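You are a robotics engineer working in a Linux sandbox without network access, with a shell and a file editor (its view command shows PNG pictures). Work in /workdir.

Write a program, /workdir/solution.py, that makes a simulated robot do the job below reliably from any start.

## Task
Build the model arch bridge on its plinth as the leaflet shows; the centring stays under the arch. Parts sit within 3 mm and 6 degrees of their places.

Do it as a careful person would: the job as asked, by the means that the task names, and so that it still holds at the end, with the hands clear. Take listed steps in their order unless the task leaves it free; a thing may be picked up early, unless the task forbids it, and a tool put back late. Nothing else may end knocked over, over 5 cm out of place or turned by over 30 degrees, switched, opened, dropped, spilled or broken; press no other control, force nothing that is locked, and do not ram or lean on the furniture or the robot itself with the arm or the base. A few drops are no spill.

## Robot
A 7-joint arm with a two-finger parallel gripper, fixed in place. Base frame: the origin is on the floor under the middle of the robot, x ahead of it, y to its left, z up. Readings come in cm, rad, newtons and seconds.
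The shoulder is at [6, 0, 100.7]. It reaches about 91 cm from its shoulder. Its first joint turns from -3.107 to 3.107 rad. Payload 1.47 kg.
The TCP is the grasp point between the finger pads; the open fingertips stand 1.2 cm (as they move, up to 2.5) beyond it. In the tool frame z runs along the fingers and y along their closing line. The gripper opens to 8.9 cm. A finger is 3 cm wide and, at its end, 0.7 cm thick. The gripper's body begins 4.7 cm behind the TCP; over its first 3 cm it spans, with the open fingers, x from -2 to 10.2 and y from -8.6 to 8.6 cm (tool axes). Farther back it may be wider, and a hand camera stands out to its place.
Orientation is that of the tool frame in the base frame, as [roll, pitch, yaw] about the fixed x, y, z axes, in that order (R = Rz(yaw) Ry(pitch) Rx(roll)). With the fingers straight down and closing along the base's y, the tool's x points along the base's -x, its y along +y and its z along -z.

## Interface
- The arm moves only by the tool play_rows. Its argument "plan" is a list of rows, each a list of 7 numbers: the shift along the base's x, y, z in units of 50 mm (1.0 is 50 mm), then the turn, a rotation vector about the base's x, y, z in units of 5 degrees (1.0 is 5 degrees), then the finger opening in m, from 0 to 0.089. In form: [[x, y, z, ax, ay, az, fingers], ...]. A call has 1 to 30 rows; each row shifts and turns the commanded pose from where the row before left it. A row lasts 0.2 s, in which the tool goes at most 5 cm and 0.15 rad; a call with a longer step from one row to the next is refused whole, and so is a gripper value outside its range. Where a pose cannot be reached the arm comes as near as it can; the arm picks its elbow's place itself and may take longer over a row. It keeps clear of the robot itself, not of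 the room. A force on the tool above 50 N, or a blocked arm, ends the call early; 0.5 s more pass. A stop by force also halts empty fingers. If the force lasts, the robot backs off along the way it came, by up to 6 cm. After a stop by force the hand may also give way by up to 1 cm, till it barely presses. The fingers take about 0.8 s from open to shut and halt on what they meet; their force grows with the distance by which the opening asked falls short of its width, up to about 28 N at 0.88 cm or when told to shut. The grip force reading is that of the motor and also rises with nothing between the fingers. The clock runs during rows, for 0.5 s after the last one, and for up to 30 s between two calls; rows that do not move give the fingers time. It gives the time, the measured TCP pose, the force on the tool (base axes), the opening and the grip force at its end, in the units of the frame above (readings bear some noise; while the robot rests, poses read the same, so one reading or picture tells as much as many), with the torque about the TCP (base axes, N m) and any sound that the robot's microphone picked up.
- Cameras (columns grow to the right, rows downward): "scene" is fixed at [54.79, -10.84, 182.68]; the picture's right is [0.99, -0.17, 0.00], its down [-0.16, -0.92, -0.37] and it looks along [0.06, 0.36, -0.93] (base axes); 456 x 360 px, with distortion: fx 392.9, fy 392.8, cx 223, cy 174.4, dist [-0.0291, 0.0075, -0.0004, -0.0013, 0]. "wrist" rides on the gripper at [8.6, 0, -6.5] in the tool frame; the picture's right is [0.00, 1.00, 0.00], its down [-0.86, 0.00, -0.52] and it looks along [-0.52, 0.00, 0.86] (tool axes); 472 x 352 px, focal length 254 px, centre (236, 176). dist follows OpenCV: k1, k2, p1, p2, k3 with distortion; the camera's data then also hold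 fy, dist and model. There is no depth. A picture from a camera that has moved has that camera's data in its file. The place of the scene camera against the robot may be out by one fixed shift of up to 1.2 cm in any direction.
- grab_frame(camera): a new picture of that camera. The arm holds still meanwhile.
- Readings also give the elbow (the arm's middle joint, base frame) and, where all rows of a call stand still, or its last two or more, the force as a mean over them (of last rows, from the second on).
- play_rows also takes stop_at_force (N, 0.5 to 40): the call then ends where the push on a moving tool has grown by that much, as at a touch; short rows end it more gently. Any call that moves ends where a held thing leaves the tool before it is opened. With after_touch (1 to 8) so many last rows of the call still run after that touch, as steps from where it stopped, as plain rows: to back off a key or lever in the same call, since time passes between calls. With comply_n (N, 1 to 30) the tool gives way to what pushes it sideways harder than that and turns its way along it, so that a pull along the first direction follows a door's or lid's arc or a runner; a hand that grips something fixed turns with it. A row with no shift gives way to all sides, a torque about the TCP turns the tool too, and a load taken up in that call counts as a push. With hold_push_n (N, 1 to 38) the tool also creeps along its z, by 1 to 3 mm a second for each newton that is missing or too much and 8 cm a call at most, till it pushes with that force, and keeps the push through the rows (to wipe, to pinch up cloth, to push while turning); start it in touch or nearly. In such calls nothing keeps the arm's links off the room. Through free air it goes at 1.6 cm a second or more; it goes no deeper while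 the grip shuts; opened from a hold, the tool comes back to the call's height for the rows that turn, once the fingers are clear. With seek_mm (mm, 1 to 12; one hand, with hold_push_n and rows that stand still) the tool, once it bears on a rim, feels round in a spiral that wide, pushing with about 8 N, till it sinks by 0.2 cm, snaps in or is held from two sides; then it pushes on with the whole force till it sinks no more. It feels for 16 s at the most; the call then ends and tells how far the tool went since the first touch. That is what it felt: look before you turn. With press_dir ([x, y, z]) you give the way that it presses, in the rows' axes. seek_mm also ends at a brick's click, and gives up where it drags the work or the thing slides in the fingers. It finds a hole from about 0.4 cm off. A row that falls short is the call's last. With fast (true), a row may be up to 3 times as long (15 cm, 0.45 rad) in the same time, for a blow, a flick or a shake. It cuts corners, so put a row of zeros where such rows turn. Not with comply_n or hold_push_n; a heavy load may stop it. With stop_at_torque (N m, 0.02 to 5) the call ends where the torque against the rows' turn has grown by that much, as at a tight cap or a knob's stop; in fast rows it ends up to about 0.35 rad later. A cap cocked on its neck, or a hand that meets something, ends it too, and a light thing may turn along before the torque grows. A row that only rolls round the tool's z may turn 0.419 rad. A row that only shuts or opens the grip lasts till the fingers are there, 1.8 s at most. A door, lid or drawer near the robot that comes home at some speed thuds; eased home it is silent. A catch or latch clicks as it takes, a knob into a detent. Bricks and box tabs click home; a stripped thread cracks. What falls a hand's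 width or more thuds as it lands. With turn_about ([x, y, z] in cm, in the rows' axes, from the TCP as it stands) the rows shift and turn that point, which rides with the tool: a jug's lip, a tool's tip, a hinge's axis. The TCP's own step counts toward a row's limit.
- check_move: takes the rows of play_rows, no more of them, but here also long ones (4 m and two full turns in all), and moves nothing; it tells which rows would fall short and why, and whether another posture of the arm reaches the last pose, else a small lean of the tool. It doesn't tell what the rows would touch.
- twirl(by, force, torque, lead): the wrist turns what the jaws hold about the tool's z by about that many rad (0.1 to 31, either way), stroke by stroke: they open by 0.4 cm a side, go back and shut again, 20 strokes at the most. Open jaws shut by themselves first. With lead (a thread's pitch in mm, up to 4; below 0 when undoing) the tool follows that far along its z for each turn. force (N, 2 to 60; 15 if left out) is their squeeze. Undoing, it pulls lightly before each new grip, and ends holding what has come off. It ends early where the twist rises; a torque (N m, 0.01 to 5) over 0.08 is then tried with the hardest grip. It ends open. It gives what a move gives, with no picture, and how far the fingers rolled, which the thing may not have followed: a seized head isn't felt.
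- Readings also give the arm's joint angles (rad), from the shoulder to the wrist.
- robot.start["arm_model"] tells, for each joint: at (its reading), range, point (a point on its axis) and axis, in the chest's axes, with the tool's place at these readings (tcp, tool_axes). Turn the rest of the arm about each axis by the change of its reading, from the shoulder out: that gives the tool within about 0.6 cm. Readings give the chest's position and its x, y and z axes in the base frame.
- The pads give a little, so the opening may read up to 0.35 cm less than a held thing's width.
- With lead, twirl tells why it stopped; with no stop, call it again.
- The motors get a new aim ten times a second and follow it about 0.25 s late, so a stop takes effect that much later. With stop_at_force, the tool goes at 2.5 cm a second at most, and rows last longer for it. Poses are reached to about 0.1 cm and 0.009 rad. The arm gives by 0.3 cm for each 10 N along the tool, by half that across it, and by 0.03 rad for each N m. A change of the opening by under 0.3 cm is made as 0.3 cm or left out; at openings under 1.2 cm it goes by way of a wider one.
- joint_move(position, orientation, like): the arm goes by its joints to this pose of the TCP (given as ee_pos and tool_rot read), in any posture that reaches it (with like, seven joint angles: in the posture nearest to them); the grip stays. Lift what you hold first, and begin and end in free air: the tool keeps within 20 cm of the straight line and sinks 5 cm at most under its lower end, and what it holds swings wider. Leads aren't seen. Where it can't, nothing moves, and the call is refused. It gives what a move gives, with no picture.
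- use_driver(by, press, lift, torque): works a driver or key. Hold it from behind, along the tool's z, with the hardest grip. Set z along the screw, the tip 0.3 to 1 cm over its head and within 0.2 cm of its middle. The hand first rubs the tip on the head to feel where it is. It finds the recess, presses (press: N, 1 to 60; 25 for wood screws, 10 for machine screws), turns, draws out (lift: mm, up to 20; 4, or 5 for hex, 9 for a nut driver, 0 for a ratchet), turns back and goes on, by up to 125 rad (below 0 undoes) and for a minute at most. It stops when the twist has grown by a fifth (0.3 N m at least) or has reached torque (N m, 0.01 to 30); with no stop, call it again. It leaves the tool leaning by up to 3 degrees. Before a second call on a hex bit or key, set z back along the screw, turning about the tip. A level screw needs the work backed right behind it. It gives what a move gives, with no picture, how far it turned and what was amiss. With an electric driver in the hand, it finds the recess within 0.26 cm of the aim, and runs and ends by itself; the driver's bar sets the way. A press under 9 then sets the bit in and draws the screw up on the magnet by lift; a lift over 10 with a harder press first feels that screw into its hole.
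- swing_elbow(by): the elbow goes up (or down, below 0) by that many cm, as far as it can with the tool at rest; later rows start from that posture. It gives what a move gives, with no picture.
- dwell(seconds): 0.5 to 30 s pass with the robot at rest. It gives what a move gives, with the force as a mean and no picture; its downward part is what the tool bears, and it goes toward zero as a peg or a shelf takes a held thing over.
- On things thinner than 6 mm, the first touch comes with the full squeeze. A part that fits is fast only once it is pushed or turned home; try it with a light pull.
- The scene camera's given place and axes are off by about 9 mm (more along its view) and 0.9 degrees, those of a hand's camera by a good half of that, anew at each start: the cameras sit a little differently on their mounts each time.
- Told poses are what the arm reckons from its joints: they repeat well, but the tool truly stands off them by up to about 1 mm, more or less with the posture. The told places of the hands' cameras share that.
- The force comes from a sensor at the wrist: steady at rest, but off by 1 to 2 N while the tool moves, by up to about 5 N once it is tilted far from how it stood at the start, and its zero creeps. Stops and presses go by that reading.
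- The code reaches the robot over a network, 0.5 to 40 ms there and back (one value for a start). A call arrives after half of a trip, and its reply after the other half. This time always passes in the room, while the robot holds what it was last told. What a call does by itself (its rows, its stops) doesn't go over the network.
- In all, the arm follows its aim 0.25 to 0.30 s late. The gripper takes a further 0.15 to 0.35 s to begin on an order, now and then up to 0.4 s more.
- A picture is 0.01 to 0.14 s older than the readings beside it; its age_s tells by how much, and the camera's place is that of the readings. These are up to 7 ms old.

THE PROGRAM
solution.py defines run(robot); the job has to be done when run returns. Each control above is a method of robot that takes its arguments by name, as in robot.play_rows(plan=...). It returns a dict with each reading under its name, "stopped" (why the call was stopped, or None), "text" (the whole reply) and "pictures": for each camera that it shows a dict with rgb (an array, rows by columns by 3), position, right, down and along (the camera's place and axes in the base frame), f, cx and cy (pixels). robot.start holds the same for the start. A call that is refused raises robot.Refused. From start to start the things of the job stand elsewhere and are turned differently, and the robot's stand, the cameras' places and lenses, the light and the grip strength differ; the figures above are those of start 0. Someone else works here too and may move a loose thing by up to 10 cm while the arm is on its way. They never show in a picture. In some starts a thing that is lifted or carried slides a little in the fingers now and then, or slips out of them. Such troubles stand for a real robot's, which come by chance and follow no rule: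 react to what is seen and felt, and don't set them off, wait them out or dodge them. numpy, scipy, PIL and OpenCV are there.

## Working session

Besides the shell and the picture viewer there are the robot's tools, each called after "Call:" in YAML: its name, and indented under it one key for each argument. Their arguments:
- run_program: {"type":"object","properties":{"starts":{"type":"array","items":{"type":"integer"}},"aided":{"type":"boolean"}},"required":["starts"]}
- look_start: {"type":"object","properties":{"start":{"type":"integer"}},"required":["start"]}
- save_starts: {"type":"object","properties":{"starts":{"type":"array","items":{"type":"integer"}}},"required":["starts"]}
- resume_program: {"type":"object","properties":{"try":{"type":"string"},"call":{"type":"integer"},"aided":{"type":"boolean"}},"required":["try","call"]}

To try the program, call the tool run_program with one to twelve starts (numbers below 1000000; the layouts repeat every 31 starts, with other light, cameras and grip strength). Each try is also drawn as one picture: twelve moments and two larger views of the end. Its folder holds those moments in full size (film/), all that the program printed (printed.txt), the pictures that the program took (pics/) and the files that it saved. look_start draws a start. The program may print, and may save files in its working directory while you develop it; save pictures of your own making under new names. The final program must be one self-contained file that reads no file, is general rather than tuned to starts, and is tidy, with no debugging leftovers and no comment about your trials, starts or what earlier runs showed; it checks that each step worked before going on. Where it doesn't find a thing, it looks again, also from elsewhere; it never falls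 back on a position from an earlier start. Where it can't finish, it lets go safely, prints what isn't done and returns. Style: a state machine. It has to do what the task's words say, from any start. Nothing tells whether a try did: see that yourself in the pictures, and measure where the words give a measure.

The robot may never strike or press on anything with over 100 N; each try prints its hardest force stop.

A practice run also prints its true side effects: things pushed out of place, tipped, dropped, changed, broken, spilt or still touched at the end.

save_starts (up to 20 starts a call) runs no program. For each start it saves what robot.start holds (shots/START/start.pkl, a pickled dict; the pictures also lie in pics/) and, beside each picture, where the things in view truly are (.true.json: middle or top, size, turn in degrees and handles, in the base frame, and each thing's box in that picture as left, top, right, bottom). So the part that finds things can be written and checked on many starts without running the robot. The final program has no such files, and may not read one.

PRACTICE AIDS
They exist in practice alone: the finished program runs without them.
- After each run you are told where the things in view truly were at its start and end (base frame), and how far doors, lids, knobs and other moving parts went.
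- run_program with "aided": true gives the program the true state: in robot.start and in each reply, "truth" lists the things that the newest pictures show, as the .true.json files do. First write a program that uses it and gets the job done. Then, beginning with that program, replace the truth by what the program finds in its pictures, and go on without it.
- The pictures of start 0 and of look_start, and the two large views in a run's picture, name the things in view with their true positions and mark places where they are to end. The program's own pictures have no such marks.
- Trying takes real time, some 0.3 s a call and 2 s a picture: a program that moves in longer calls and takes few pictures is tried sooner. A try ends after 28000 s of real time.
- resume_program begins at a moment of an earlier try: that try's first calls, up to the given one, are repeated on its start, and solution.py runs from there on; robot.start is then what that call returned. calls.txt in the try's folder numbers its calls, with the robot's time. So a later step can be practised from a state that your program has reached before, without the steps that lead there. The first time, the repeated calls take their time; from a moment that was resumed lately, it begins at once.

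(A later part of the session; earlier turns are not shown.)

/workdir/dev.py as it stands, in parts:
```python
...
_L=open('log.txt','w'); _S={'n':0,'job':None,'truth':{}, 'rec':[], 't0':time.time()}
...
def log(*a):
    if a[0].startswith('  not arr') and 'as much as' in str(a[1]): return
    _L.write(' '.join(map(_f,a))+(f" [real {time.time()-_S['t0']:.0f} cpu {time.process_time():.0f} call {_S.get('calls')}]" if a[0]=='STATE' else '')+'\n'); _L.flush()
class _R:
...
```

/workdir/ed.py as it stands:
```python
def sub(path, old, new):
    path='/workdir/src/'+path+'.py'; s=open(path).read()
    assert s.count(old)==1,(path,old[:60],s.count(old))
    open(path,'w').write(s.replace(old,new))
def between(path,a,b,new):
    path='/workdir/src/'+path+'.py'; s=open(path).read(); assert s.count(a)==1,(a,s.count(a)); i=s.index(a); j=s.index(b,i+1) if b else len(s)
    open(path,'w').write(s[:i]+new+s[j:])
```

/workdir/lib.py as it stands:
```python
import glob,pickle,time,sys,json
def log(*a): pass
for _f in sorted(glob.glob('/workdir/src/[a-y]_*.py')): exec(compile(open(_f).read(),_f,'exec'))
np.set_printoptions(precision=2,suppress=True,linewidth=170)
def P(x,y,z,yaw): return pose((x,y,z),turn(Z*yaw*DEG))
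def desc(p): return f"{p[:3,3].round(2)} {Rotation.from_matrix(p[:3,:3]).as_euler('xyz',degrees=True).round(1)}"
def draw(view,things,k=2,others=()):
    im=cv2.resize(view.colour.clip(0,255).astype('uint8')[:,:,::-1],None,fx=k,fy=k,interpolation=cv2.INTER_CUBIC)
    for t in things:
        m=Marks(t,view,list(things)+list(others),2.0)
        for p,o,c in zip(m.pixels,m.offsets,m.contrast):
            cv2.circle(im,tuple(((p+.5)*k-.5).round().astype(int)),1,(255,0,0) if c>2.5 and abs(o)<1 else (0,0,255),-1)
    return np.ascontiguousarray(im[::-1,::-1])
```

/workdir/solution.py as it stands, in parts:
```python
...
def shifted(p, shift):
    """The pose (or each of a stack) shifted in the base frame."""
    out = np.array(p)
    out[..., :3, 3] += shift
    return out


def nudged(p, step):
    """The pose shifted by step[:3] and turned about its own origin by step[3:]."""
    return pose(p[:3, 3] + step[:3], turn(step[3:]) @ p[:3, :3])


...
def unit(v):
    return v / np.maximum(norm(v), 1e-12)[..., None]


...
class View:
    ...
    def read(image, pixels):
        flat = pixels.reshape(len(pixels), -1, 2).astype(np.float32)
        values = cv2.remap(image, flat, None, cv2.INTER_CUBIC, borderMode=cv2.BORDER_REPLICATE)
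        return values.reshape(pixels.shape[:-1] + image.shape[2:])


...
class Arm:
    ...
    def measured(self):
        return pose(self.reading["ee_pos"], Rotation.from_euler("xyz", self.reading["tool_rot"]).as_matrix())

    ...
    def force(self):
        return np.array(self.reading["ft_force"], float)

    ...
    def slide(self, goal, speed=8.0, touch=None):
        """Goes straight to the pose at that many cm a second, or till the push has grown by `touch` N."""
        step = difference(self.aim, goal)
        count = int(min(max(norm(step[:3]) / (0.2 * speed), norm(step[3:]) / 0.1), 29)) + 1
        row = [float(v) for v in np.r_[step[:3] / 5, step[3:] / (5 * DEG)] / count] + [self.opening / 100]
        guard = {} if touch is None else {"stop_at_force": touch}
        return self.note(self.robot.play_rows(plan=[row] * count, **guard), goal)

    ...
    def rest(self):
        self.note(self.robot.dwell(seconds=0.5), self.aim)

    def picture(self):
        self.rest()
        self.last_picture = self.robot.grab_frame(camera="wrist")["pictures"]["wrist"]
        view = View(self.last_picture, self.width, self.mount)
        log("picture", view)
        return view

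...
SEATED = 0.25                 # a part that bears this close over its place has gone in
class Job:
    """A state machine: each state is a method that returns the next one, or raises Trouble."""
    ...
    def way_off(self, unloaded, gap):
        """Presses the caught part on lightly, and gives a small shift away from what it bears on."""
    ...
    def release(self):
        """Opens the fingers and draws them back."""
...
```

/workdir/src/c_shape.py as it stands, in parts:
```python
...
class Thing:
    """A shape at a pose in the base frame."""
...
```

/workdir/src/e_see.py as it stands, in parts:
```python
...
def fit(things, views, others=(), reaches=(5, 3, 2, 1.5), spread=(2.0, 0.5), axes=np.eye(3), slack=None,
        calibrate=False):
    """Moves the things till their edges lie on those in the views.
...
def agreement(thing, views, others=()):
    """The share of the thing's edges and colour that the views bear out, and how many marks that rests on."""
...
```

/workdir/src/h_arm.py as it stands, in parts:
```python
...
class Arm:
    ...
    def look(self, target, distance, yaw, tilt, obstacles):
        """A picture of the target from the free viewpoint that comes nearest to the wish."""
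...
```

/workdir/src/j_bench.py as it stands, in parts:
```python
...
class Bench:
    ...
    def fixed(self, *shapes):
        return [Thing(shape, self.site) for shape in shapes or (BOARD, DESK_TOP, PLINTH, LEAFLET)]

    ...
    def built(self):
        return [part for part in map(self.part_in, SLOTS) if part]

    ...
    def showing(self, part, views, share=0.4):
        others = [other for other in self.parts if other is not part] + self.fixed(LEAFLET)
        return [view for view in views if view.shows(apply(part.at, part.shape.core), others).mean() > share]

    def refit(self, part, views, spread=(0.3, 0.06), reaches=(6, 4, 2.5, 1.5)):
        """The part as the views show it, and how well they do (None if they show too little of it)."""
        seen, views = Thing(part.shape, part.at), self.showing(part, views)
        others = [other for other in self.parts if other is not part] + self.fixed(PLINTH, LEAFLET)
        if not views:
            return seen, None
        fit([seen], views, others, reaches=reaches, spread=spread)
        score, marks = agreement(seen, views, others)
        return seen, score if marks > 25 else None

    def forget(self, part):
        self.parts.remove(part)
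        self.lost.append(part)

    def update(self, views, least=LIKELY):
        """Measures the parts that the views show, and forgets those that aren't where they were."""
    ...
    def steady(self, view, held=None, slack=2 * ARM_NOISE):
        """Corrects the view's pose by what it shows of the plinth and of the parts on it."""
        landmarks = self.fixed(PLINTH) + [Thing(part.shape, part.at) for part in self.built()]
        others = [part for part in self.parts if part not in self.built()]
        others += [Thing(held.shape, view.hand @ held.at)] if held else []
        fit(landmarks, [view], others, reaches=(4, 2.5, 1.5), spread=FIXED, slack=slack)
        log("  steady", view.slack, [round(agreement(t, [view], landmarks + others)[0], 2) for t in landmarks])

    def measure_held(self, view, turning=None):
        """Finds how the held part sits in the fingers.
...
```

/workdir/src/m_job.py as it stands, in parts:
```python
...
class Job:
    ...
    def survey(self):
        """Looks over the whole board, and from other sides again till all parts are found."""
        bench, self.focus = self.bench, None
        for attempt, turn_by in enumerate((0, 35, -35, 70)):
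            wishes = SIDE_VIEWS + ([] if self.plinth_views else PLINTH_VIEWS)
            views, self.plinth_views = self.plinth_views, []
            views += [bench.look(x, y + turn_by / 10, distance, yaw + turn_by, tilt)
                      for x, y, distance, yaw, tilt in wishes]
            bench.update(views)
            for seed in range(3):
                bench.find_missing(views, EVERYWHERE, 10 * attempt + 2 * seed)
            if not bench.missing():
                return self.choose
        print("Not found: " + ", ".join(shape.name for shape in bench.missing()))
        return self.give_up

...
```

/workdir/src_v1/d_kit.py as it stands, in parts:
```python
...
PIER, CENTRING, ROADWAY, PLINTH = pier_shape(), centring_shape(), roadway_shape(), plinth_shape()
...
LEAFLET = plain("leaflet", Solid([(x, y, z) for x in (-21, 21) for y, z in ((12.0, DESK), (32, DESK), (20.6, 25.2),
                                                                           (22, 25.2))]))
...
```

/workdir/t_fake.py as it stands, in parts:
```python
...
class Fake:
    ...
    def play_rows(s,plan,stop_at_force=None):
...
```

View /workdir/v/a.png

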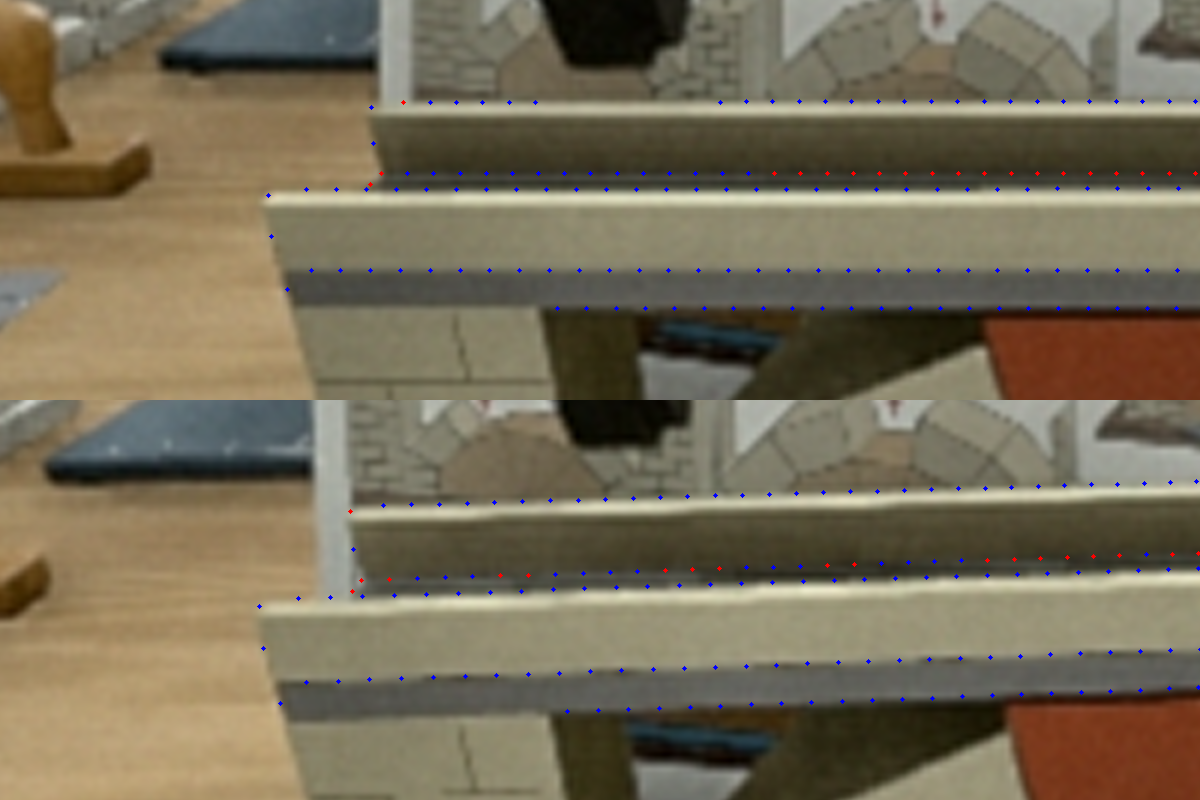

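```bash
cd /workdir && python - <<'E'
from ed import *
between('j_bench','    def refit(self','    def forget(self','''    def refit(self, part, views, spread=(0.3, 0.06)):
        """The part as the views show it, and how well they do (None if they show too little of it).

        A part in its slot counts as shifted only where the views clearly say so.
        """
        views, rivals = self.showing(part, views), []
        others = [other for other in self.parts if other is not part] + self.fixed(PLINTH, LEAFLET)
        if not views:
            return part, None
        inertia = 0.0 if part not in self.built() else 0.06 if part is self.newest else 0.2
        for bonus, reaches, spread in ((inertia, (2, 1.5), (0.03, 0.006)), (0.0, (6, 4, 2.5, 1.5), spread)):
            seen = Thing(part.shape, part.at)
            fit([seen], views, others, reaches=reaches, spread=spread)
            score, marks = agreement(seen, views, others)
            if marks <= 25:
                return part, None
            rivals.append((score + bonus, seen, score))
        return max(rivals, key=lambda rival: rival[0])[1:]

''')
sub('m_job','''            views, self.plinth_views = self.plinth_views, []
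            views += [bench.look(x, y + turn_by / 10, distance, yaw + turn_by, tilt)
                      for x, y, distance, yaw, tilt in wishes]
            bench.update(views)''','''            views = [bench.look(x, y + turn_by / 10, distance, yaw + turn_by, tilt)
                     for x, y, distance, yaw, tilt in wishes]
            for view in views if bench.parts else ():
                bench.steady(view)
            views, self.plinth_views = self.plinth_views + views, []
            bench.update(views)''')
E
grep -n "steady" src/*.py; sed -n 1,200p t_fake.py
```

```text
src/j_bench.py:145:    def steady(self, view, held=None, slack=2 * ARM_NOISE):
src/j_bench.py:151:        log("  steady", view.slack, [round(agreement(t, [view], landmarks + others)[0], 2) for t in landmarks])
src/m_job.py:57:                bench.steady(view)
src/m_job.py:73:            bench.steady(view, slack=ARM_NOISE)
src/m_job.py:186:        self.bench.steady(view, self.arm.held, spread)
src/m_job.py:287:            bench.steady(view, slack=ARM_NOISE)
# t_fake.py <layout files or survey starts...> : runs the state machine on a kinematic fake with perfect perception
import lib,os
from lib import *
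NAMES={s.name:s for s in KIT}
VERB='-v' in sys.argv
def layouts():
    return {int(f.split('/')[-1][:-4]):f for f in glob.glob('/workdir/lay/*.pkl')}
class Fake:
    class Refused(Exception): pass
    def __init__(s,start):
        s.start=dict(start,pictures={'scene':None}); s.kin=Kinematics(start); s.q=np.array(start['joint angles']); s.w=8.9; s.t=0; s.n=0
        s.p=s.kin.forward(s.q)[0][0]; s.jump=0
    def rep(s,stopped=None):
        s.n+=1
        return dict(stopped=stopped,time_s=s.t,ee_pos=s.p[:3,3].copy(),tool_rot=Rotation.from_matrix(s.p[:3,:3]).as_euler('xyz'),ft_force=[0,0,0],moment=[0,0,0],grip_width=s.w,grip_force=0,**{'joint angles':s.q.copy()})
    def dwell(s,seconds): s.t+=seconds; return s.rep()
    def grab_frame(s,camera):
        c=s.p@CAMERA
        return dict(pictures={camera:dict(rgb=np.zeros((352,472,3),np.uint8),position=c[:3,3],right=c[:3,0],down=c[:3,1],along=c[:3,2],f=254,cx=236,cy=176)})
    def joint_move(s,position,orientation,like):
        s.p=pose(position,Rotation.from_euler('xyz',orientation).as_matrix()); s.t+=np.abs(np.array(like)-s.q).max()/.8+1; s.q=np.array(like); return s.rep()
    def play_rows(s,plan,stop_at_force=None):
        j=s.job
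        for r in plan:
            p=nudged(s.p,np.r_[np.array(r[:3])*5,np.array(r[3:6])*5*DEG]); s.t+=.2
            if j.arm.held and stop_at_force and r[2]<0 and j.seat is not None and norm((p-j.seat)[:2,3])<.5 and p[2,3]<j.seat[2,3]: s.p=j.seat.copy(); return s.rep('touch')
            q,st=s.kin.best(p,s.q,3.0)
            if st[0]==np.inf: print('   FAKE unreachable row'); return s.rep('unreachable')
            if np.abs(q[0]-s.q).max()>1: print('   FAKE posture jump',s.q,q[0])
            s.p,s.q=p,q[0]
            s.w=r[6]*100
            if j.move and s.w<j.move.grip.widths[0]-.5: s.w=j.move.grip.widths[0]
        return s.rep()
def trial(d):
    f=Fake(d['start']); job=f.job=Job(f); b=job.bench; out=[]
    def find_site(p,side): b.site=d['site']; return [b.look(*w) for w in PLINTH_VIEWS]
    def find_missing(*a):
        if not b.parts: b.parts=[Thing(NAMES[n],a) for n,a in d['parts']]
    def measure_held(view,turning=None):
        if turning is not None: job.arm.held.at=turning
    b.find_site,b.find_missing,b.measure_held=find_site,find_missing,measure_held
    b.update=b.steady=lambda *a,**k:None; b.refit=lambda part,*a,**k:(part,1.0)
    def log(*a):
        if a[0]=='MOVE':
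            m=a[1]; c=lambda at:apply(inverse(b.site)@at,m.part.shape.middle).round(0).astype(int).tolist()
            tl=lambda t:int(np.arccos(-t[2,2])/DEG)
            out.append(f"{m.part.shape.name[-5:]}{c(m.part.at)}>{m.slot.name if m.slot else str(c(m.target))+str((inverse(b.site)@m.target)[2,:3].round(1))} k{m.grip.kinds[0]} t{tl(m.part.at@m.tool)}/{tl(m.target@m.grip.tools[0])}{' ASKEW%d'%(norm(difference(m.tool,m.grip.tools[0])[3:])/DEG) if m.askew else ''}")
            if VERB: print('  ',out[-1],flush=True)
        elif a[0] in('  narrow route',): out.append('narrow')
        elif VERB and a[0] in('table','best spot'): print('  ',*a)
    lib.log=log; job.run()
    print('   moves',job.moves-1,'troubles',job.troubles,'time %.0f'%f.t,'|',' ; '.join(o for o in out if '>[' in o or o=='narrow'))
if __name__=='__main__':
    L=layouts()
    for s in [int(a) for a in sys.argv[1:] if a[0]!='-'] or sorted(L):
        print('layout',s,flush=True); t=time.time(); trial(pickle.load(open(L[s],'rb'))); print('   cpu %.0f'%(time.time()-t),flush=True)
```

```bash
cd /workdir && python - <<'E'
from ed import *
sub('j_bench','''            if marks <= 25:
                return part, None
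            rivals.append((score + bonus, seen, score))
        return max(rivals, key=lambda rival: rival[0])[1:]
''','''            if marks <= 25:
                break
            rivals.append((score + bonus, seen, score))
        return max(rivals, key=lambda rival: rival[0], default=(0, part, None))[1:]
''')
E
for s in 21 11 4 0 6 2; do echo == $s; grep -E "MOVE|gap|caught|pushed|hover miss" runs/011_start$s/log.txt | awk '/MOVE/{keep=($0~/-> (left pier|right pier|centring)/)} keep' | cut -c1-170; done
```

```text
== 21
MOVE pier mid[-27.47   5.42   5.33] rpy[  0.    0.1 179.9] err[ 0.06 -0.07  0.09] -> left pier kind 18 open 6.2 | z[ 0. -0. -1.] x[ 1. -0.  0.] tcp[-28.1   5.4   9.5] | z
  hover miss [-0.09   0.01   0.029  0.006  0.004 -0.002] [ 0.041  0.023  0.002 -0.004 -0.004  0.004]
  gap 0.504 [-0.143 -0.142  1.5  ] [ 0.04 -0.04  0.01]
  caught [-1.065  0.209  4.199] [3.525 1.632 0.004]
  gap 0.604 [-0.424 -0.142  0.3  ] [-0.04 -0.04  0.  ]
  caught [-0.781 -0.356  4.699] [ 3.955 -1.876  0.003]
  gap 0.494 [0.139 0.141 1.7  ] [ 0.04  0.03 -0.01]
  caught [0.562 0.142 3.801] [-3.845  0.721 -0.003]
  gap 0.524 [-0.143  0.141  1.6  ] [-0.1   0.01  0.01]
  caught [0.064 0.494 5.4  ] [ 1.926 -1.965  0.001]
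  gap 0.504 [-0.072  0.07   1.4  ] [-0.01  0.01  0.01]
  caught [ 0.068 -0.213  3.9  ] [-0.709 -0.205 -0.001]
  gap 0.514 [ 0.211 -0.071  1.8  ] [-0.01 -0.01 -0.01]
  caught [-0.357 -0.072  4.1  ] [ 1.884 -0.79   0.002]
  gap 0.514 [ 0.282 -0.282  1.3  ] [0.05 0.02 0.01]
  caught [ 0.422 -0.707  3.8  ] [-3.21   3.151 -0.002]
  gap -0.007
MOVE pier mid[-21.85   5.09   5.35] rpy[ -0.1  -0.2 179.7] err[0.08 0.02 0.1 ] -> left pier kind 18 open 6.2 | z[-0.  0. -1.] x[ 1. -0. -0.] tcp[-22.4   5.1   9.5] | z[-0
  hover miss [-0.11  -0.016  0.052  0.001  0.006 -0.   ] [ 0.037  0.024 -0.013 -0.001 -0.005  0.002]
  gap 0.471 [-0.426  0.14   1.6  ] [-0.04 -0.07  0.01]
  caught [-0.852  0.139  3.699] [3.221 1.71  0.003]
  gap 0.511 [-0.427  0.423  1.7  ] [-0.11 -0.02 -0.01]
  caught [-0.853  0.421  3.899] [ 4.317 -2.174  0.004]
  gap 0.001 [0.209 0.495 1.9  ] [-0.07  0.04  0.02]
  pushed [2.403 0.147 0.902]
MOVE pier mid[32.83  6.45  5.33] rpy[   0.3    0.2 -174.2] err[ 0.03 -0.07  0.03] -> right pier kind 55 open 6.2 | z[ 0.18  0.01 -0.98] x[-1.  -0.1 -0.2] tcp[31.9  6.4  6
  hover miss [-0.06   0.004  0.023 -0.002  0.002 -0.002] [ 0.021 -0.043 -0.004  0.001 -0.001  0.002]
  gap 0.035 [-0.002 -0.142  2.   ] [ 0.05  0.02 -0.01]
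  pushed [-1.346  0.35   1.599]
MOVE centring mid[-24.46  -3.42   3.18] rpy[-0.3  0.1  2.9] err[0.11 0.07 0.03] -> centring kind 18 open 6.2 | z[-0.   -0.01 -1.  ] x[-1.  -0.1  0. ] tcp[-24.5  -3.4   4.
  hover miss [-0.022 -0.025  0.075 -0.006  0.004  0.006] [-0.017  0.004 -0.059  0.004 -0.002 -0.005]
  gap -0.026 [-0.143  0.424  0.2  ] [-0.04  0.02  0.  ]
== 11
MOVE pier mid[-22.32   6.31   5.38] rpy[ 0.2 -0.  36.7] err[ 0.09 -0.04  0.06] -> left pier kind 18 open 6.2 | z[-0.  0. -1.] x[-0.8 -0.6 -0. ] tcp[-21.8   6.7   9.5] | z
  hover miss [ 0.081 -0.053  0.039  0.001  0.    -0.003] [-0.078  0.054 -0.028 -0.    -0.002  0.004]
  gap 0.480 [ 0.002 -0.004  1.7  ] [-0.01 -0.05  0.01]
  caught [0.64  0.204 3.8  ] [-3.321  1.49   0.006]
  gap -0.021 [-0.14  -0.286  1.5  ] [0.05 0.   0.01]
  pushed [ 0.142 -0.427  1.399]
MOVE pier mid[24.71  5.31  5.38] rpy[ -0.3   0.1 168.9] err[ 0.06 -0.08  0.11] -> right pier kind 20 open 6.2 | z[ 0.34 -0.06 -0.94] x[ 0.9 -0.2  0.3] tcp[23.9  5.5  7.6]
  hover miss [-0.037 -0.033  0.033  0.002  0.003  0.001] [ 0.027  0.054 -0.026 -0.002 -0.003  0.001]
  gap 0.523 [-0.635 -0.216  1.9  ] [-0.02 -0.02  0.01]
  caught [-0.916 -0.362  4.2  ] [ 3.886  1.354 -0.001]
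  gap 0.053 [-0.352 -0.358  2.1  ] [-0.04 -0.05 -0.01]
  pushed [-1.2    1.058  1.703]
MOVE centring mid[-24.54  -3.5    3.15] rpy[  -0.1   -0.  -177. ] err[ 0.09 -0.02 -0.05] -> centring kind 54 open 6.2 | z[-0.  0. -1.] x[-1.  -0.1  0. ] tcp[-24.5  -3.5  
  hover miss [-0.058 -0.039  0.037 -0.002  0.004 -0.003] [ 0.034  0.026 -0.04   0.    -0.004  0.003]
  gap 0.444 [ 0.214 -0.216  1.699] [0.03 0.12 0.02]
  caught [-0.066 -0.506  4.999] [-3.249 -2.778 -0.003]
  gap -0.056 [ 0.426 -0.003  1.4  ] [ 0.09  0.01 -0.01]
== 4
MOVE pier mid[-22.89   5.92   5.3 ] rpy[ -0.1   0.  163.5] err[-0.05  0.07  0.12] -> left pier kind 18 open 6.2 | z[ 0.  0. -1.] x[ 1.  -0.3  0. ] tcp[-23.5   6.1   9.4] 
  hover miss [-0.027  0.013  0.018 -0.001 -0.002 -0.   ] [ 0.01  -0.055 -0.006  0.001  0.002 -0.   ]
  gap 0.557 [-0.145 -0.421  1.701] [-0.02 -0.08  0.  ]
  caught [-0.644 -0.77   3.9  ] [3.879 3.359 0.001]
  gap 0.067 [-0.216 -0.35   1.7  ] [-0.02 -0.07 -0.01]
  pushed [ 1.344 -0.214 -0.397]
MOVE pier mid[31.29  5.73  5.37] rpy[  0.1  -0.  -53. ] err[-0.04  0.05  0.09] -> right pier kind 120 open 5.9 | z[ 0.28  0.21 -0.94] x[0.7 0.6 0.3] tcp[32.   4.4  7.5] |
  hover miss [ 0.002 -0.049  0.04  -0.005 -0.003  0.002] [ 0.003  0.014 -0.054  0.005  0.004 -0.003]
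  gap 0.046 [-0.144 -0.139  1.4  ] [-0.03 -0.01  0.01]
  pushed [-2.479 -0.489  1.896]
MOVE centring mid[-26.65  -3.48   3.17] rpy[  -0.3    0.1 -163. ] err[-0.05  0.07  0.08] -> centring kind 18 open 6.2 | z[ 0.    0.01 -1.  ] x[1.  0.3 0. ] tcp[-26.6  -3.
  hover miss [ 0.064  0.009  0.007  0.001 -0.003  0.   ] [-0.089 -0.003  0.006 -0.003 -0.    -0.002]
  gap 0.585 [ 0.208 -0.067  2.101] [ 0.13  0.08 -0.01]
  caught [ 0.344 -0.769  4.802] [-3.835  1.705 -0.01 ]
  gap 0.095 [0.351 0.497 1.4  ] [ 0.09  0.03 -0.04]
== 0
MOVE pier mid[-27.47   5.54   5.37] rpy[ -0.1  -0.2 179.8] err[ 0.03 -0.07  0.11] -> right pier kind 53 open 6.2 | z[-0.18  0.   -0.98] x[-1.   0.   0.2] tcp[-28.    5.5 
  hover miss [ 0.085  0.12  -0.009  0.006  0.003 -0.003] [-0.101 -0.061  0.022 -0.006 -0.003  0.003]
  gap 0.516 [ 0.566 -0.149  1.899] [ 0.03  0.   -0.01]
  caught [ 0.635 -1.216  4.296] [-4.107  2.512  0.009]
  gap 0.496 [ 0.213 -0.076  1.7  ] [ 0.01 -0.11  0.01]
  caught [-0.638 -1.07   3.997] [3.512 3.653 0.009]
  gap 0.465 [0.143 0.277 2.001] [-0.03  0.01  0.  ]
  caught [0.074 0.342 4.001] [ 1.26  -2.048 -0.006]
  gap 0.486 [-0.14   0.136  2.   ] [ 0.03 -0.03  0.  ]
  caught [ 0.284 -0.295  3.999] [-1.408  2.491  0.008]
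  gap -0.005 [ 0.071 -0.219  2.399] [ 0.04 -0.02  0.02]
  pushed [-0.92  -0.35  -0.201]
MOVE pier mid[-24.18   5.06   5.26] rpy[ -0.1   0.3 -30.1] err[-0.07  0.07 -0.  ] -> left pier kind 54 open 6.2 | z[-0.01  0.   -1.  ] x[ 0.9 -0.5 -0. ] tcp[-23.6   4.8  
  hover miss [-0.009  0.041  0.002  0.004  0.003  0.001] [-0.013  0.026  0.008 -0.004 -0.004 -0.002]
  gap -0.057 [ 0.565 -0.571  1.298] [ 0.09 -0.02  0.03]
  pushed [ 2.897 -1.075  1.696]
MOVE centring mid[-26.73  -4.2    3.11] rpy[  0.2  -0.5 169.8] err[-0.12  0.   -0.02] -> centring kind 54 open 6.2 | z[-0.01 -0.   -1.  ] x[-1.   0.2  0. ] tcp[-26.7  -4.
  hover miss [ 0.019 -0.018 -0.012 -0.002 -0.002 -0.001] [-0.004 -0.004 -0.009 -0.001 -0.004  0.001]
  gap 0.059 [-0.07   0.069  0.5  ] [-0.01  0.03  0.  ]
== 6
MOVE pier mid[-22.49   4.21   5.36] rpy[ -0.3  -0.6 120.8] err[-0.03  0.04  0.15] -> left pier kind 54 open 6.2 | z[-0.    0.01 -1.  ] x[-0.5  0.9  0. ] tcp[-22.8   4.7  
  hover miss [-0.048  0.112  0.039  0.003  0.     0.002] [ 0.064 -0.027 -0.023 -0.004 -0.001  0.001]
  gap -0.114 [-0.428  0.414  1.801] [-0.07 -0.06  0.01]
  pushed [ 2.332 -0.497  1.701]
MOVE pier mid[24.04 -1.01  5.35] rpy[  -0.2    0.1 -150.2] err[ 0.08 -0.14  0.1 ] -> right pier kind 18 open 6.2 | z[ 0.  0. -1.] x[0.9 0.5 0. ] tcp[23.5 -1.3  7.1] | z[ 
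  hover miss [ 0.016  0.103  0.076 -0.005  0.    -0.   ] [-0.05  -0.111 -0.013  0.005  0.     0.   ]
  gap -0.111 [-0.286 -0.01   1.899] [-0.06 -0.04  0.01]
  pushed [-0.994  0.272  1.7  ]
MOVE centring mid[-26.32  -4.59   3.17] rpy[ -0.7   0.3 169.3] err[-0.08  0.04  0.11] -> centring kind 18 open 6.2 | z[ 0.01  0.01 -1.  ] x[ 1.  -0.2  0. ] tcp[-26.3  -4.
  hover miss [-0.001  0.008 -0.041  0.     0.     0.003] [-0.043 -0.034  0.027 -0.001  0.    -0.003]
  gap 0.096 [0.351 0.063 1.701] [0.08 0.04 0.  ]
== 2
MOVE pier mid[-28.47  10.91   5.35] rpy[  -0.4   -0.1 -125.8] err[-0.03  0.04  0.05] -> right pier kind 54 open 6.2 | z[-0.01  0.   -1.  ] x[-0.6 -0.8  0. ] tcp[-28.8  10
  hover miss [-0.03  -0.02   0.026  0.001  0.003 -0.001] [ 0.033  0.012 -0.013 -0.    -0.003  0.001]
  gap 0.521 [0.216 0.208 2.1  ] [0.06 0.08 0.01]
  caught [0.924 0.06  4.199] [-5.408 -0.146  0.006]
  gap 0.521 [ 0.283 -0.287  1.899] [0.1  0.01 0.  ]
  caught [ 0.638 -0.362  3.799] [-4.006  2.536  0.008]
  gap 0.021 [ 0.28  -0.568  0.299] [ 0.07 -0.01  0.01]
  pushed [-0.986  0.429  0.802]
MOVE pier mid[27.67  9.    5.35] rpy[   0.     0.2 -124.5] err[-0.03  0.13  0.11] -> left pier kind 21 open 6.2 | z[ 0.29  0.41 -0.86] x[0.5 0.7 0.5] tcp[27.3  8.5  7.7] 
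  hover miss [-0.114 -0.012 -0.136  0.001  0.003 -0.003] [ 0.078  0.015  0.115 -0.001 -0.003  0.003]
  gap 0.216 [0.005 0.422 1.801] [-0.03  0.05 -0.03]
  pushed [2.2   0.903 1.999]
MOVE centring mid[-26.25  -1.92   3.13] rpy[ 0.4  0.6 -6.2] err[-0.06 -0.04 -0.06] -> centring kind 54 open 6.2 | z[-0.01  0.01 -1.  ] x[ 1.  -0.1 -0. ] tcp[-26.2  -1.9  
  hover miss [-0.024  0.026  0.044  0.002 -0.002  0.005] [ 0.022 -0.035 -0.032 -0.003 -0.003 -0.005]
  gap 0.002 [-0.285 -0.85   2.699] [0.11 0.03 0.08]
```

```bash
cd /workdir && sed -n '/def refit/,/def forget/p' src/j_bench.py && cat > exp5.py <<'E'

# ======== experiment: seating the pier
class Exp(Job):
    def touch(self, seat):
        arm=self.arm
        arm.slide(shifted(seat, 1.1*Z), speed=2); arm.rest()
        un=arm.force, arm.moment
        arm.slide(shifted(seat, -0.5*Z), speed=0.5, touch=3)
        return un, arm.measured[2,3]-seat[2,3]
    def lower(self):
        arm=self.arm; rnd=np.random.default_rng(1); A=self.bench.site[:3,:3]
        base=self.seat
        for k in range(14):
            off=np.array([0,rnd.choice([-1,1])*rnd.uniform(.08,.18),0]); yaw=rnd.uniform(-.008,.008)
            seat=nudged(base,np.r_[A@off,0,0,yaw])
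            un,gap=self.touch(seat)
            log('TRY',k,off,yaw,'gap',gap)
            if gap>SEATED:
                t0=arm.reading['time_s']; p0=arm.measured
                if k%2==0:
                    r=self.robot.play_rows(plan=[[0.0]*6+[arm.opening/100]]*3, hold_push_n=6, seek_mm=3, press_dir=[0,0,-1])
                    arm.reading=r; arm.aim=arm.measured
                    _L.write(r['text'][:420].replace('\n',' | ')+'\n')
                else:
                    sh=unit(self.way_off(un,gap))
                    for j in range(3):
                        arm.slide(shifted(arm.aim,0.11*sh-0.03*Z),speed=0.3); arm.rest()
                        log('    step',j,arm.measured[2,3]-seat[2,3],(arm.force-un[0])@A)
                        if arm.force[2]-un[0][2]<1.5: break
                    arm.slide(shifted(arm.aim,-1.0*Z), speed=0.5, touch=3)
                arm.rest()
                log('  RESULT','seek' if k%2==0 else 'slide','gap',arm.measured[2,3]-seat[2,3],'moved',(arm.measured-p0)[:3,3]@A,'f',(arm.force-un[0])@A,'t',arm.reading['time_s']-t0)
            arm.slide(shifted(arm.aim,1.5*Z),speed=1.5)
            b=arm.held.at; self.bench.measure_held(arm.picture()); arm.held.at=b
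        self.seat=base; Job.lower(self); self.release()
        return None
def run(robot):
    _S['job']=job=Exp(_R(robot))
    try: job.run()
    except Exception: traceback.print_exc()
E
cat src/*.py dev.py exp5.py > solution.py && python -c "import ast;ast.parse(open('solution.py').read())" && echo ok
```

```text
    def refit(self, part, views, spread=(0.3, 0.06)):
        """The part as the views show it, and how well they do (None if they show too little of it).

        A part in its slot counts as shifted only where the views clearly say so.
        """
        views, rivals = self.showing(part, views), []
        others = [other for other in self.parts if other is not part] + self.fixed(PLINTH, LEAFLET)
        if not views:
            return part, None
        inertia = 0.0 if part not in self.built() else 0.06 if part is self.newest else 0.2
        for bonus, reaches, spread in ((inertia, (2, 1.5), (0.03, 0.006)), (0.0, (6, 4, 2.5, 1.5), spread)):
            seen = Thing(part.shape, part.at)
            fit([seen], views, others, reaches=reaches, spread=spread)
            score, marks = agreement(seen, views, others)
            if marks <= 25:
                break
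            rivals.append((score + bonus, seen, score))
        return max(rivals, key=lambda rival: rival[0], default=(0, part, None))[1:]

    def forget(self, part):
ok
```

Call:
run_program:
  starts: [21,0,11,4]
  aided: true

```text
start 21: the program ran to its end; ended at 829 s after 489 calls; force stops 0; side effects: none; picture: runs/012_start21/film.png
truly, at the start (base frame, cm): bridge pier middle [35.0, 52.0, 86.8], turned 135.0 degrees; bridge pier middle [78.3, 10.0, 86.8], turned 140.0 degrees; arch centring middle [30.8, 43.5, 84.7], turned -42.0 degrees; arch stone middle [21.2, 40.3, 82.9], turned -51.0 degrees; arch stone middle [25.5, 34.6, 82.9], turned 71.0 degrees; arch stone middle [54.1, 3.9, 82.9], turned 47.0 degrees; arch stone middle [68.6, 2.8, 82.9], turned -38.0 degrees; keystone middle [61.8, 9.5, 83.1], turned 87.0 degrees; roadway middle [41.4, 19.4, 82.4], turned -44.0 degrees
truly, at the end (base frame, cm): bridge pier middle [31.9, 30.5, 83.7], turned 129.0 degrees; bridge pier middle [42.8, 35.2, 88.2], turned 134.0 degrees; arch centring middle [30.8, 43.5, 84.7], turned -42.0 degrees; arch stone middle [21.2, 40.3, 82.9], turned -51.0 degrees; arch stone middle [25.4, 34.7, 82.9], turned 71.0 degrees; arch stone middle [54.1, 3.9, 82.9], turned 47.0 degrees; arch stone middle [68.6, 2.8, 82.9], turned -38.0 degrees; keystone middle [61.8, 9.5, 83.1], turned 87.0 degrees; roadway middle [41.0, 19.1, 82.4], turned -42.0 degrees; bridge plinth middle [50.1, 28.5, 82.3], turned -44.0 degrees; model board middle [48.4, 26.5, 80.7], turned -45.0 degrees; bridge leaflet middle [66.1, 44.2, 93.3], turned -45.0 degrees; rubber stamp middle [43.1, 79.9, 83.9], turned 135.0 degrees
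truly, parts that move: label printer print key slides from 0 (shut) to 3 (open) mm: -0 at the start, -0 to -0 on the way, -0 at the end
lower: the pier doesn't go into its place
recover: the hand can't be drawn clear
Not done: right pier, centring, left lower stone, right lower stone, left upper stone, right upper stone, keystone, roadway

start 0: the program ran to its end; ended at 705 s after 433 calls; force stops 0; side effects: none; picture: runs/012_start0/film.png
truly, at the start (base frame, cm): bridge pier middle [49.1, 52.0, 86.8], turned 135.0 degrees; bridge pier middle [95.7, 7.9, 86.2], turned 149.0 degrees; arch centring middle [42.9, 44.5, 84.7], turned 125.0 degrees; arch stone middle [33.4, 37.1, 82.9], turned 38.0 degrees; arch stone middle [41.4, 34.3, 82.9], turned -48.0 degrees; arch stone middle [67.7, 3.5, 82.9], turned 69.0 degrees; arch stone middle [76.0, 8.0, 82.9], turned 126.0 degrees; keystone middle [84.4, 5.0, 83.1], turned 133.0 degrees; roadway middle [55.5, 19.4, 82.4], turned -44.0 degrees
truly, at the end (base frame, cm): bridge pier middle [56.0, 23.0, 85.3], turned 17.0 degrees; bridge pier middle [95.8, 7.8, 86.2], turned 147.0 degrees; arch centring middle [42.9, 44.5, 84.7], turned 125.0 degrees; arch stone middle [33.4, 37.1, 82.9], turned 38.0 degrees; arch stone middle [41.4, 34.3, 82.9], turned -48.0 degrees; arch stone middle [67.7, 3.5, 82.9], turned 69.0 degrees; arch stone middle [76.0, 8.0, 82.9], turned 126.0 degrees; keystone middle [84.4, 5.0, 83.1], turned 133.0 degrees; roadway middle [54.9, 18.6, 82.4], turned -45.0 degrees; bridge plinth middle [64.4, 28.3, 82.3], turned -46.0 degrees; model board middle [62.6, 26.5, 80.7], turned -45.0 degrees; bridge leaflet middle [80.2, 44.2, 93.3], turned -45.0 degrees
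truly, parts that move: label printer print key slides from 0 (shut) to 3 (open) mm: -0 at the start, -0 to -0 on the way, -0 at the end
lower: the pier doesn't go into its place
put_aside: the arm was stopped (the held thing left the tool; the commanded pose is now the measured one)
Not found: roadway
Not done: left pier, right pier, centring, left lower stone, right lower stone, left upper stone, right upper stone, keystone, roadway

start 11: the program ran to its end; ended at 3121 s after 1954 calls; force stops 0; side effects: none; picture: runs/012_start11/film.png
truly, at the start (base frame, cm): bridge pier middle [46.3, 41.8, 86.8], turned -8.0 degrees; bridge pier middle [78.9, 7.9, 86.8], turned 124.0 degrees; arch centring middle [37.8, 36.4, 84.7], turned -42.0 degrees; arch stone middle [28.3, 33.2, 82.9], turned -51.0 degrees; arch stone middle [31.7, 27.5, 82.9], turned -137.0 degrees; arch stone middle [78.4, -2.8, 82.9], turned 149.0 degrees; arch stone middle [72.9, -7.6, 82.9], turned -71.0 degrees; keystone middle [67.1, -3.0, 83.1], turned -112.0 degrees; roadway middle [48.4, 12.4, 82.4], turned -44.0 degrees; lease middle [1.4, 69.3, 80.0], its own corners [[-1.7, 87.2, 80.0], [-16.5, 72.4, 80.0], [4.5, 51.4, 80.0], [19.3, 66.2, 80.0]], 100% lying open; loan card middle [41.0, 62.2, 80.1], turned -135.0 degrees
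truly, at the end (base frame, cm): bridge pier middle [49.7, 28.4, 88.2], turned 135.0 degrees; bridge pier middle [78.9, 7.9, 86.8], turned 124.0 degrees; arch centring middle [37.8, 36.4, 84.7], turned -42.0 degrees; arch stone middle [31.8, 27.5, 82.9], turned -137.0 degrees; arch stone middle [78.4, -2.8, 82.9], turned 149.0 degrees; arch stone middle [72.9, -7.6, 82.9], turned -71.0 degrees; keystone middle [67.1, -3.0, 83.1], turned -112.0 degrees; roadway middle [48.4, 12.4, 82.4], turned -44.0 degrees; bridge plinth middle [57.1, 21.6, 82.3], turned -43.0 degrees; model board middle [55.5, 19.5, 80.7], turned -45.0 degrees; bridge leaflet middle [73.2, 37.1, 93.3], turned -45.0 degrees; loan card middle [41.0, 62.2, 80.1], turned -135.0 degrees
truly, parts that move: label printer print key slides from 0 (shut) to 3 (open) mm: -0 at the start, -0 to -0 on the way, -0 at the end
lower: the pier doesn't go into its place
lower: the pier doesn't go into its place
lower: the pier doesn't go into its place
lower: the pier doesn't go into its place
lower: the pier doesn't go into its place
lower: the pier doesn't go into its place
lower: the pier doesn't go into its place
Not done: right pier, centring, left lower stone, right lower stone, left upper stone, right upper stone, keystone, roadway

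start 4: the program ran to its end; ended at 5453 s after 3285 calls; force stops 0; side effects: none; picture: runs/012_start4/film.png
truly, at the start (base frame, cm): bridge pier middle [42.1, 52.5, 86.8], turned 119.0 degrees; bridge pier middle [80.3, 14.1, 86.8], turned -98.0 degrees; arch centring middle [32.8, 48.5, 84.7], turned -28.0 degrees; arch stone middle [24.7, 43.8, 82.9], turned -51.0 degrees; arch stone middle [30.8, 37.8, 82.9], turned -48.0 degrees; arch stone middle [59.8, 8.8, 82.9], turned -42.0 degrees; arch stone middle [63.8, 2.0, 82.9], turned 101.0 degrees; keystone middle [65.5, 15.3, 83.1], turned 43.0 degrees; roadway middle [44.9, 23.0, 82.4], turned -44.0 degrees; bridge plinth middle [54.1, 32.2, 82.3], turned -45.0 degrees; model board middle [52.0, 30.1, 80.7], turned -45.0 degrees
truly, at the end (base frame, cm): bridge pier middle [46.9, 39.4, 88.0], turned 135.0 degrees; bridge pier middle [80.2, 14.1, 86.8], turned -98.0 degrees; arch centring middle [32.8, 48.5, 84.7], turned -28.0 degrees; arch stone middle [24.7, 43.9, 82.9], turned -51.0 degrees; arch stone middle [30.8, 37.9, 82.9], turned -48.0 degrees; arch stone middle [59.7, 8.9, 82.9], turned -42.0 degrees; arch stone middle [63.8, 2.0, 82.9], turned 101.0 degrees; keystone middle [65.5, 15.3, 83.1], turned 43.0 degrees; roadway middle [44.9, 23.0, 82.4], turned -44.0 degrees; bridge plinth middle [53.3, 33.1, 82.3], turned -45.0 degrees; model board middle [52.0, 30.1, 80.7], turned -45.0 degrees; bridge leaflet middle [69.6, 47.7, 93.3], turned -45.0 degrees; loan card middle [37.5, 72.8, 80.1], turned -135.0 degrees
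truly, parts that move: label printer print key slides from 0 (shut) to 3 (open) mm: -0 at the start, -0 to -0 on the way, -0 at the end; label printer y key slides from 0 (shut) to 3 (open) mm: -0 at the start, -0 to -0 on the way, -0 at the end
lower: the pier doesn't go into its place
lower: the pier has slid in the fingers
lower: the pier doesn't go into its place
lower: the pier doesn't go into its place
lower: the pier doesn't go into its place
lower: the pier doesn't go into its place
lower: the pier doesn't go into its place
lower: the pier doesn't go into its place
lower: the pier doesn't go into its place
lower: the pier doesn't go into its place
lower: the pier doesn't go into its place
lower: the pier doesn't go into its place
Not done: right pier, centring, left lower stone, right lower stone, left upper stone, right upper stone, keystone, roadway
```

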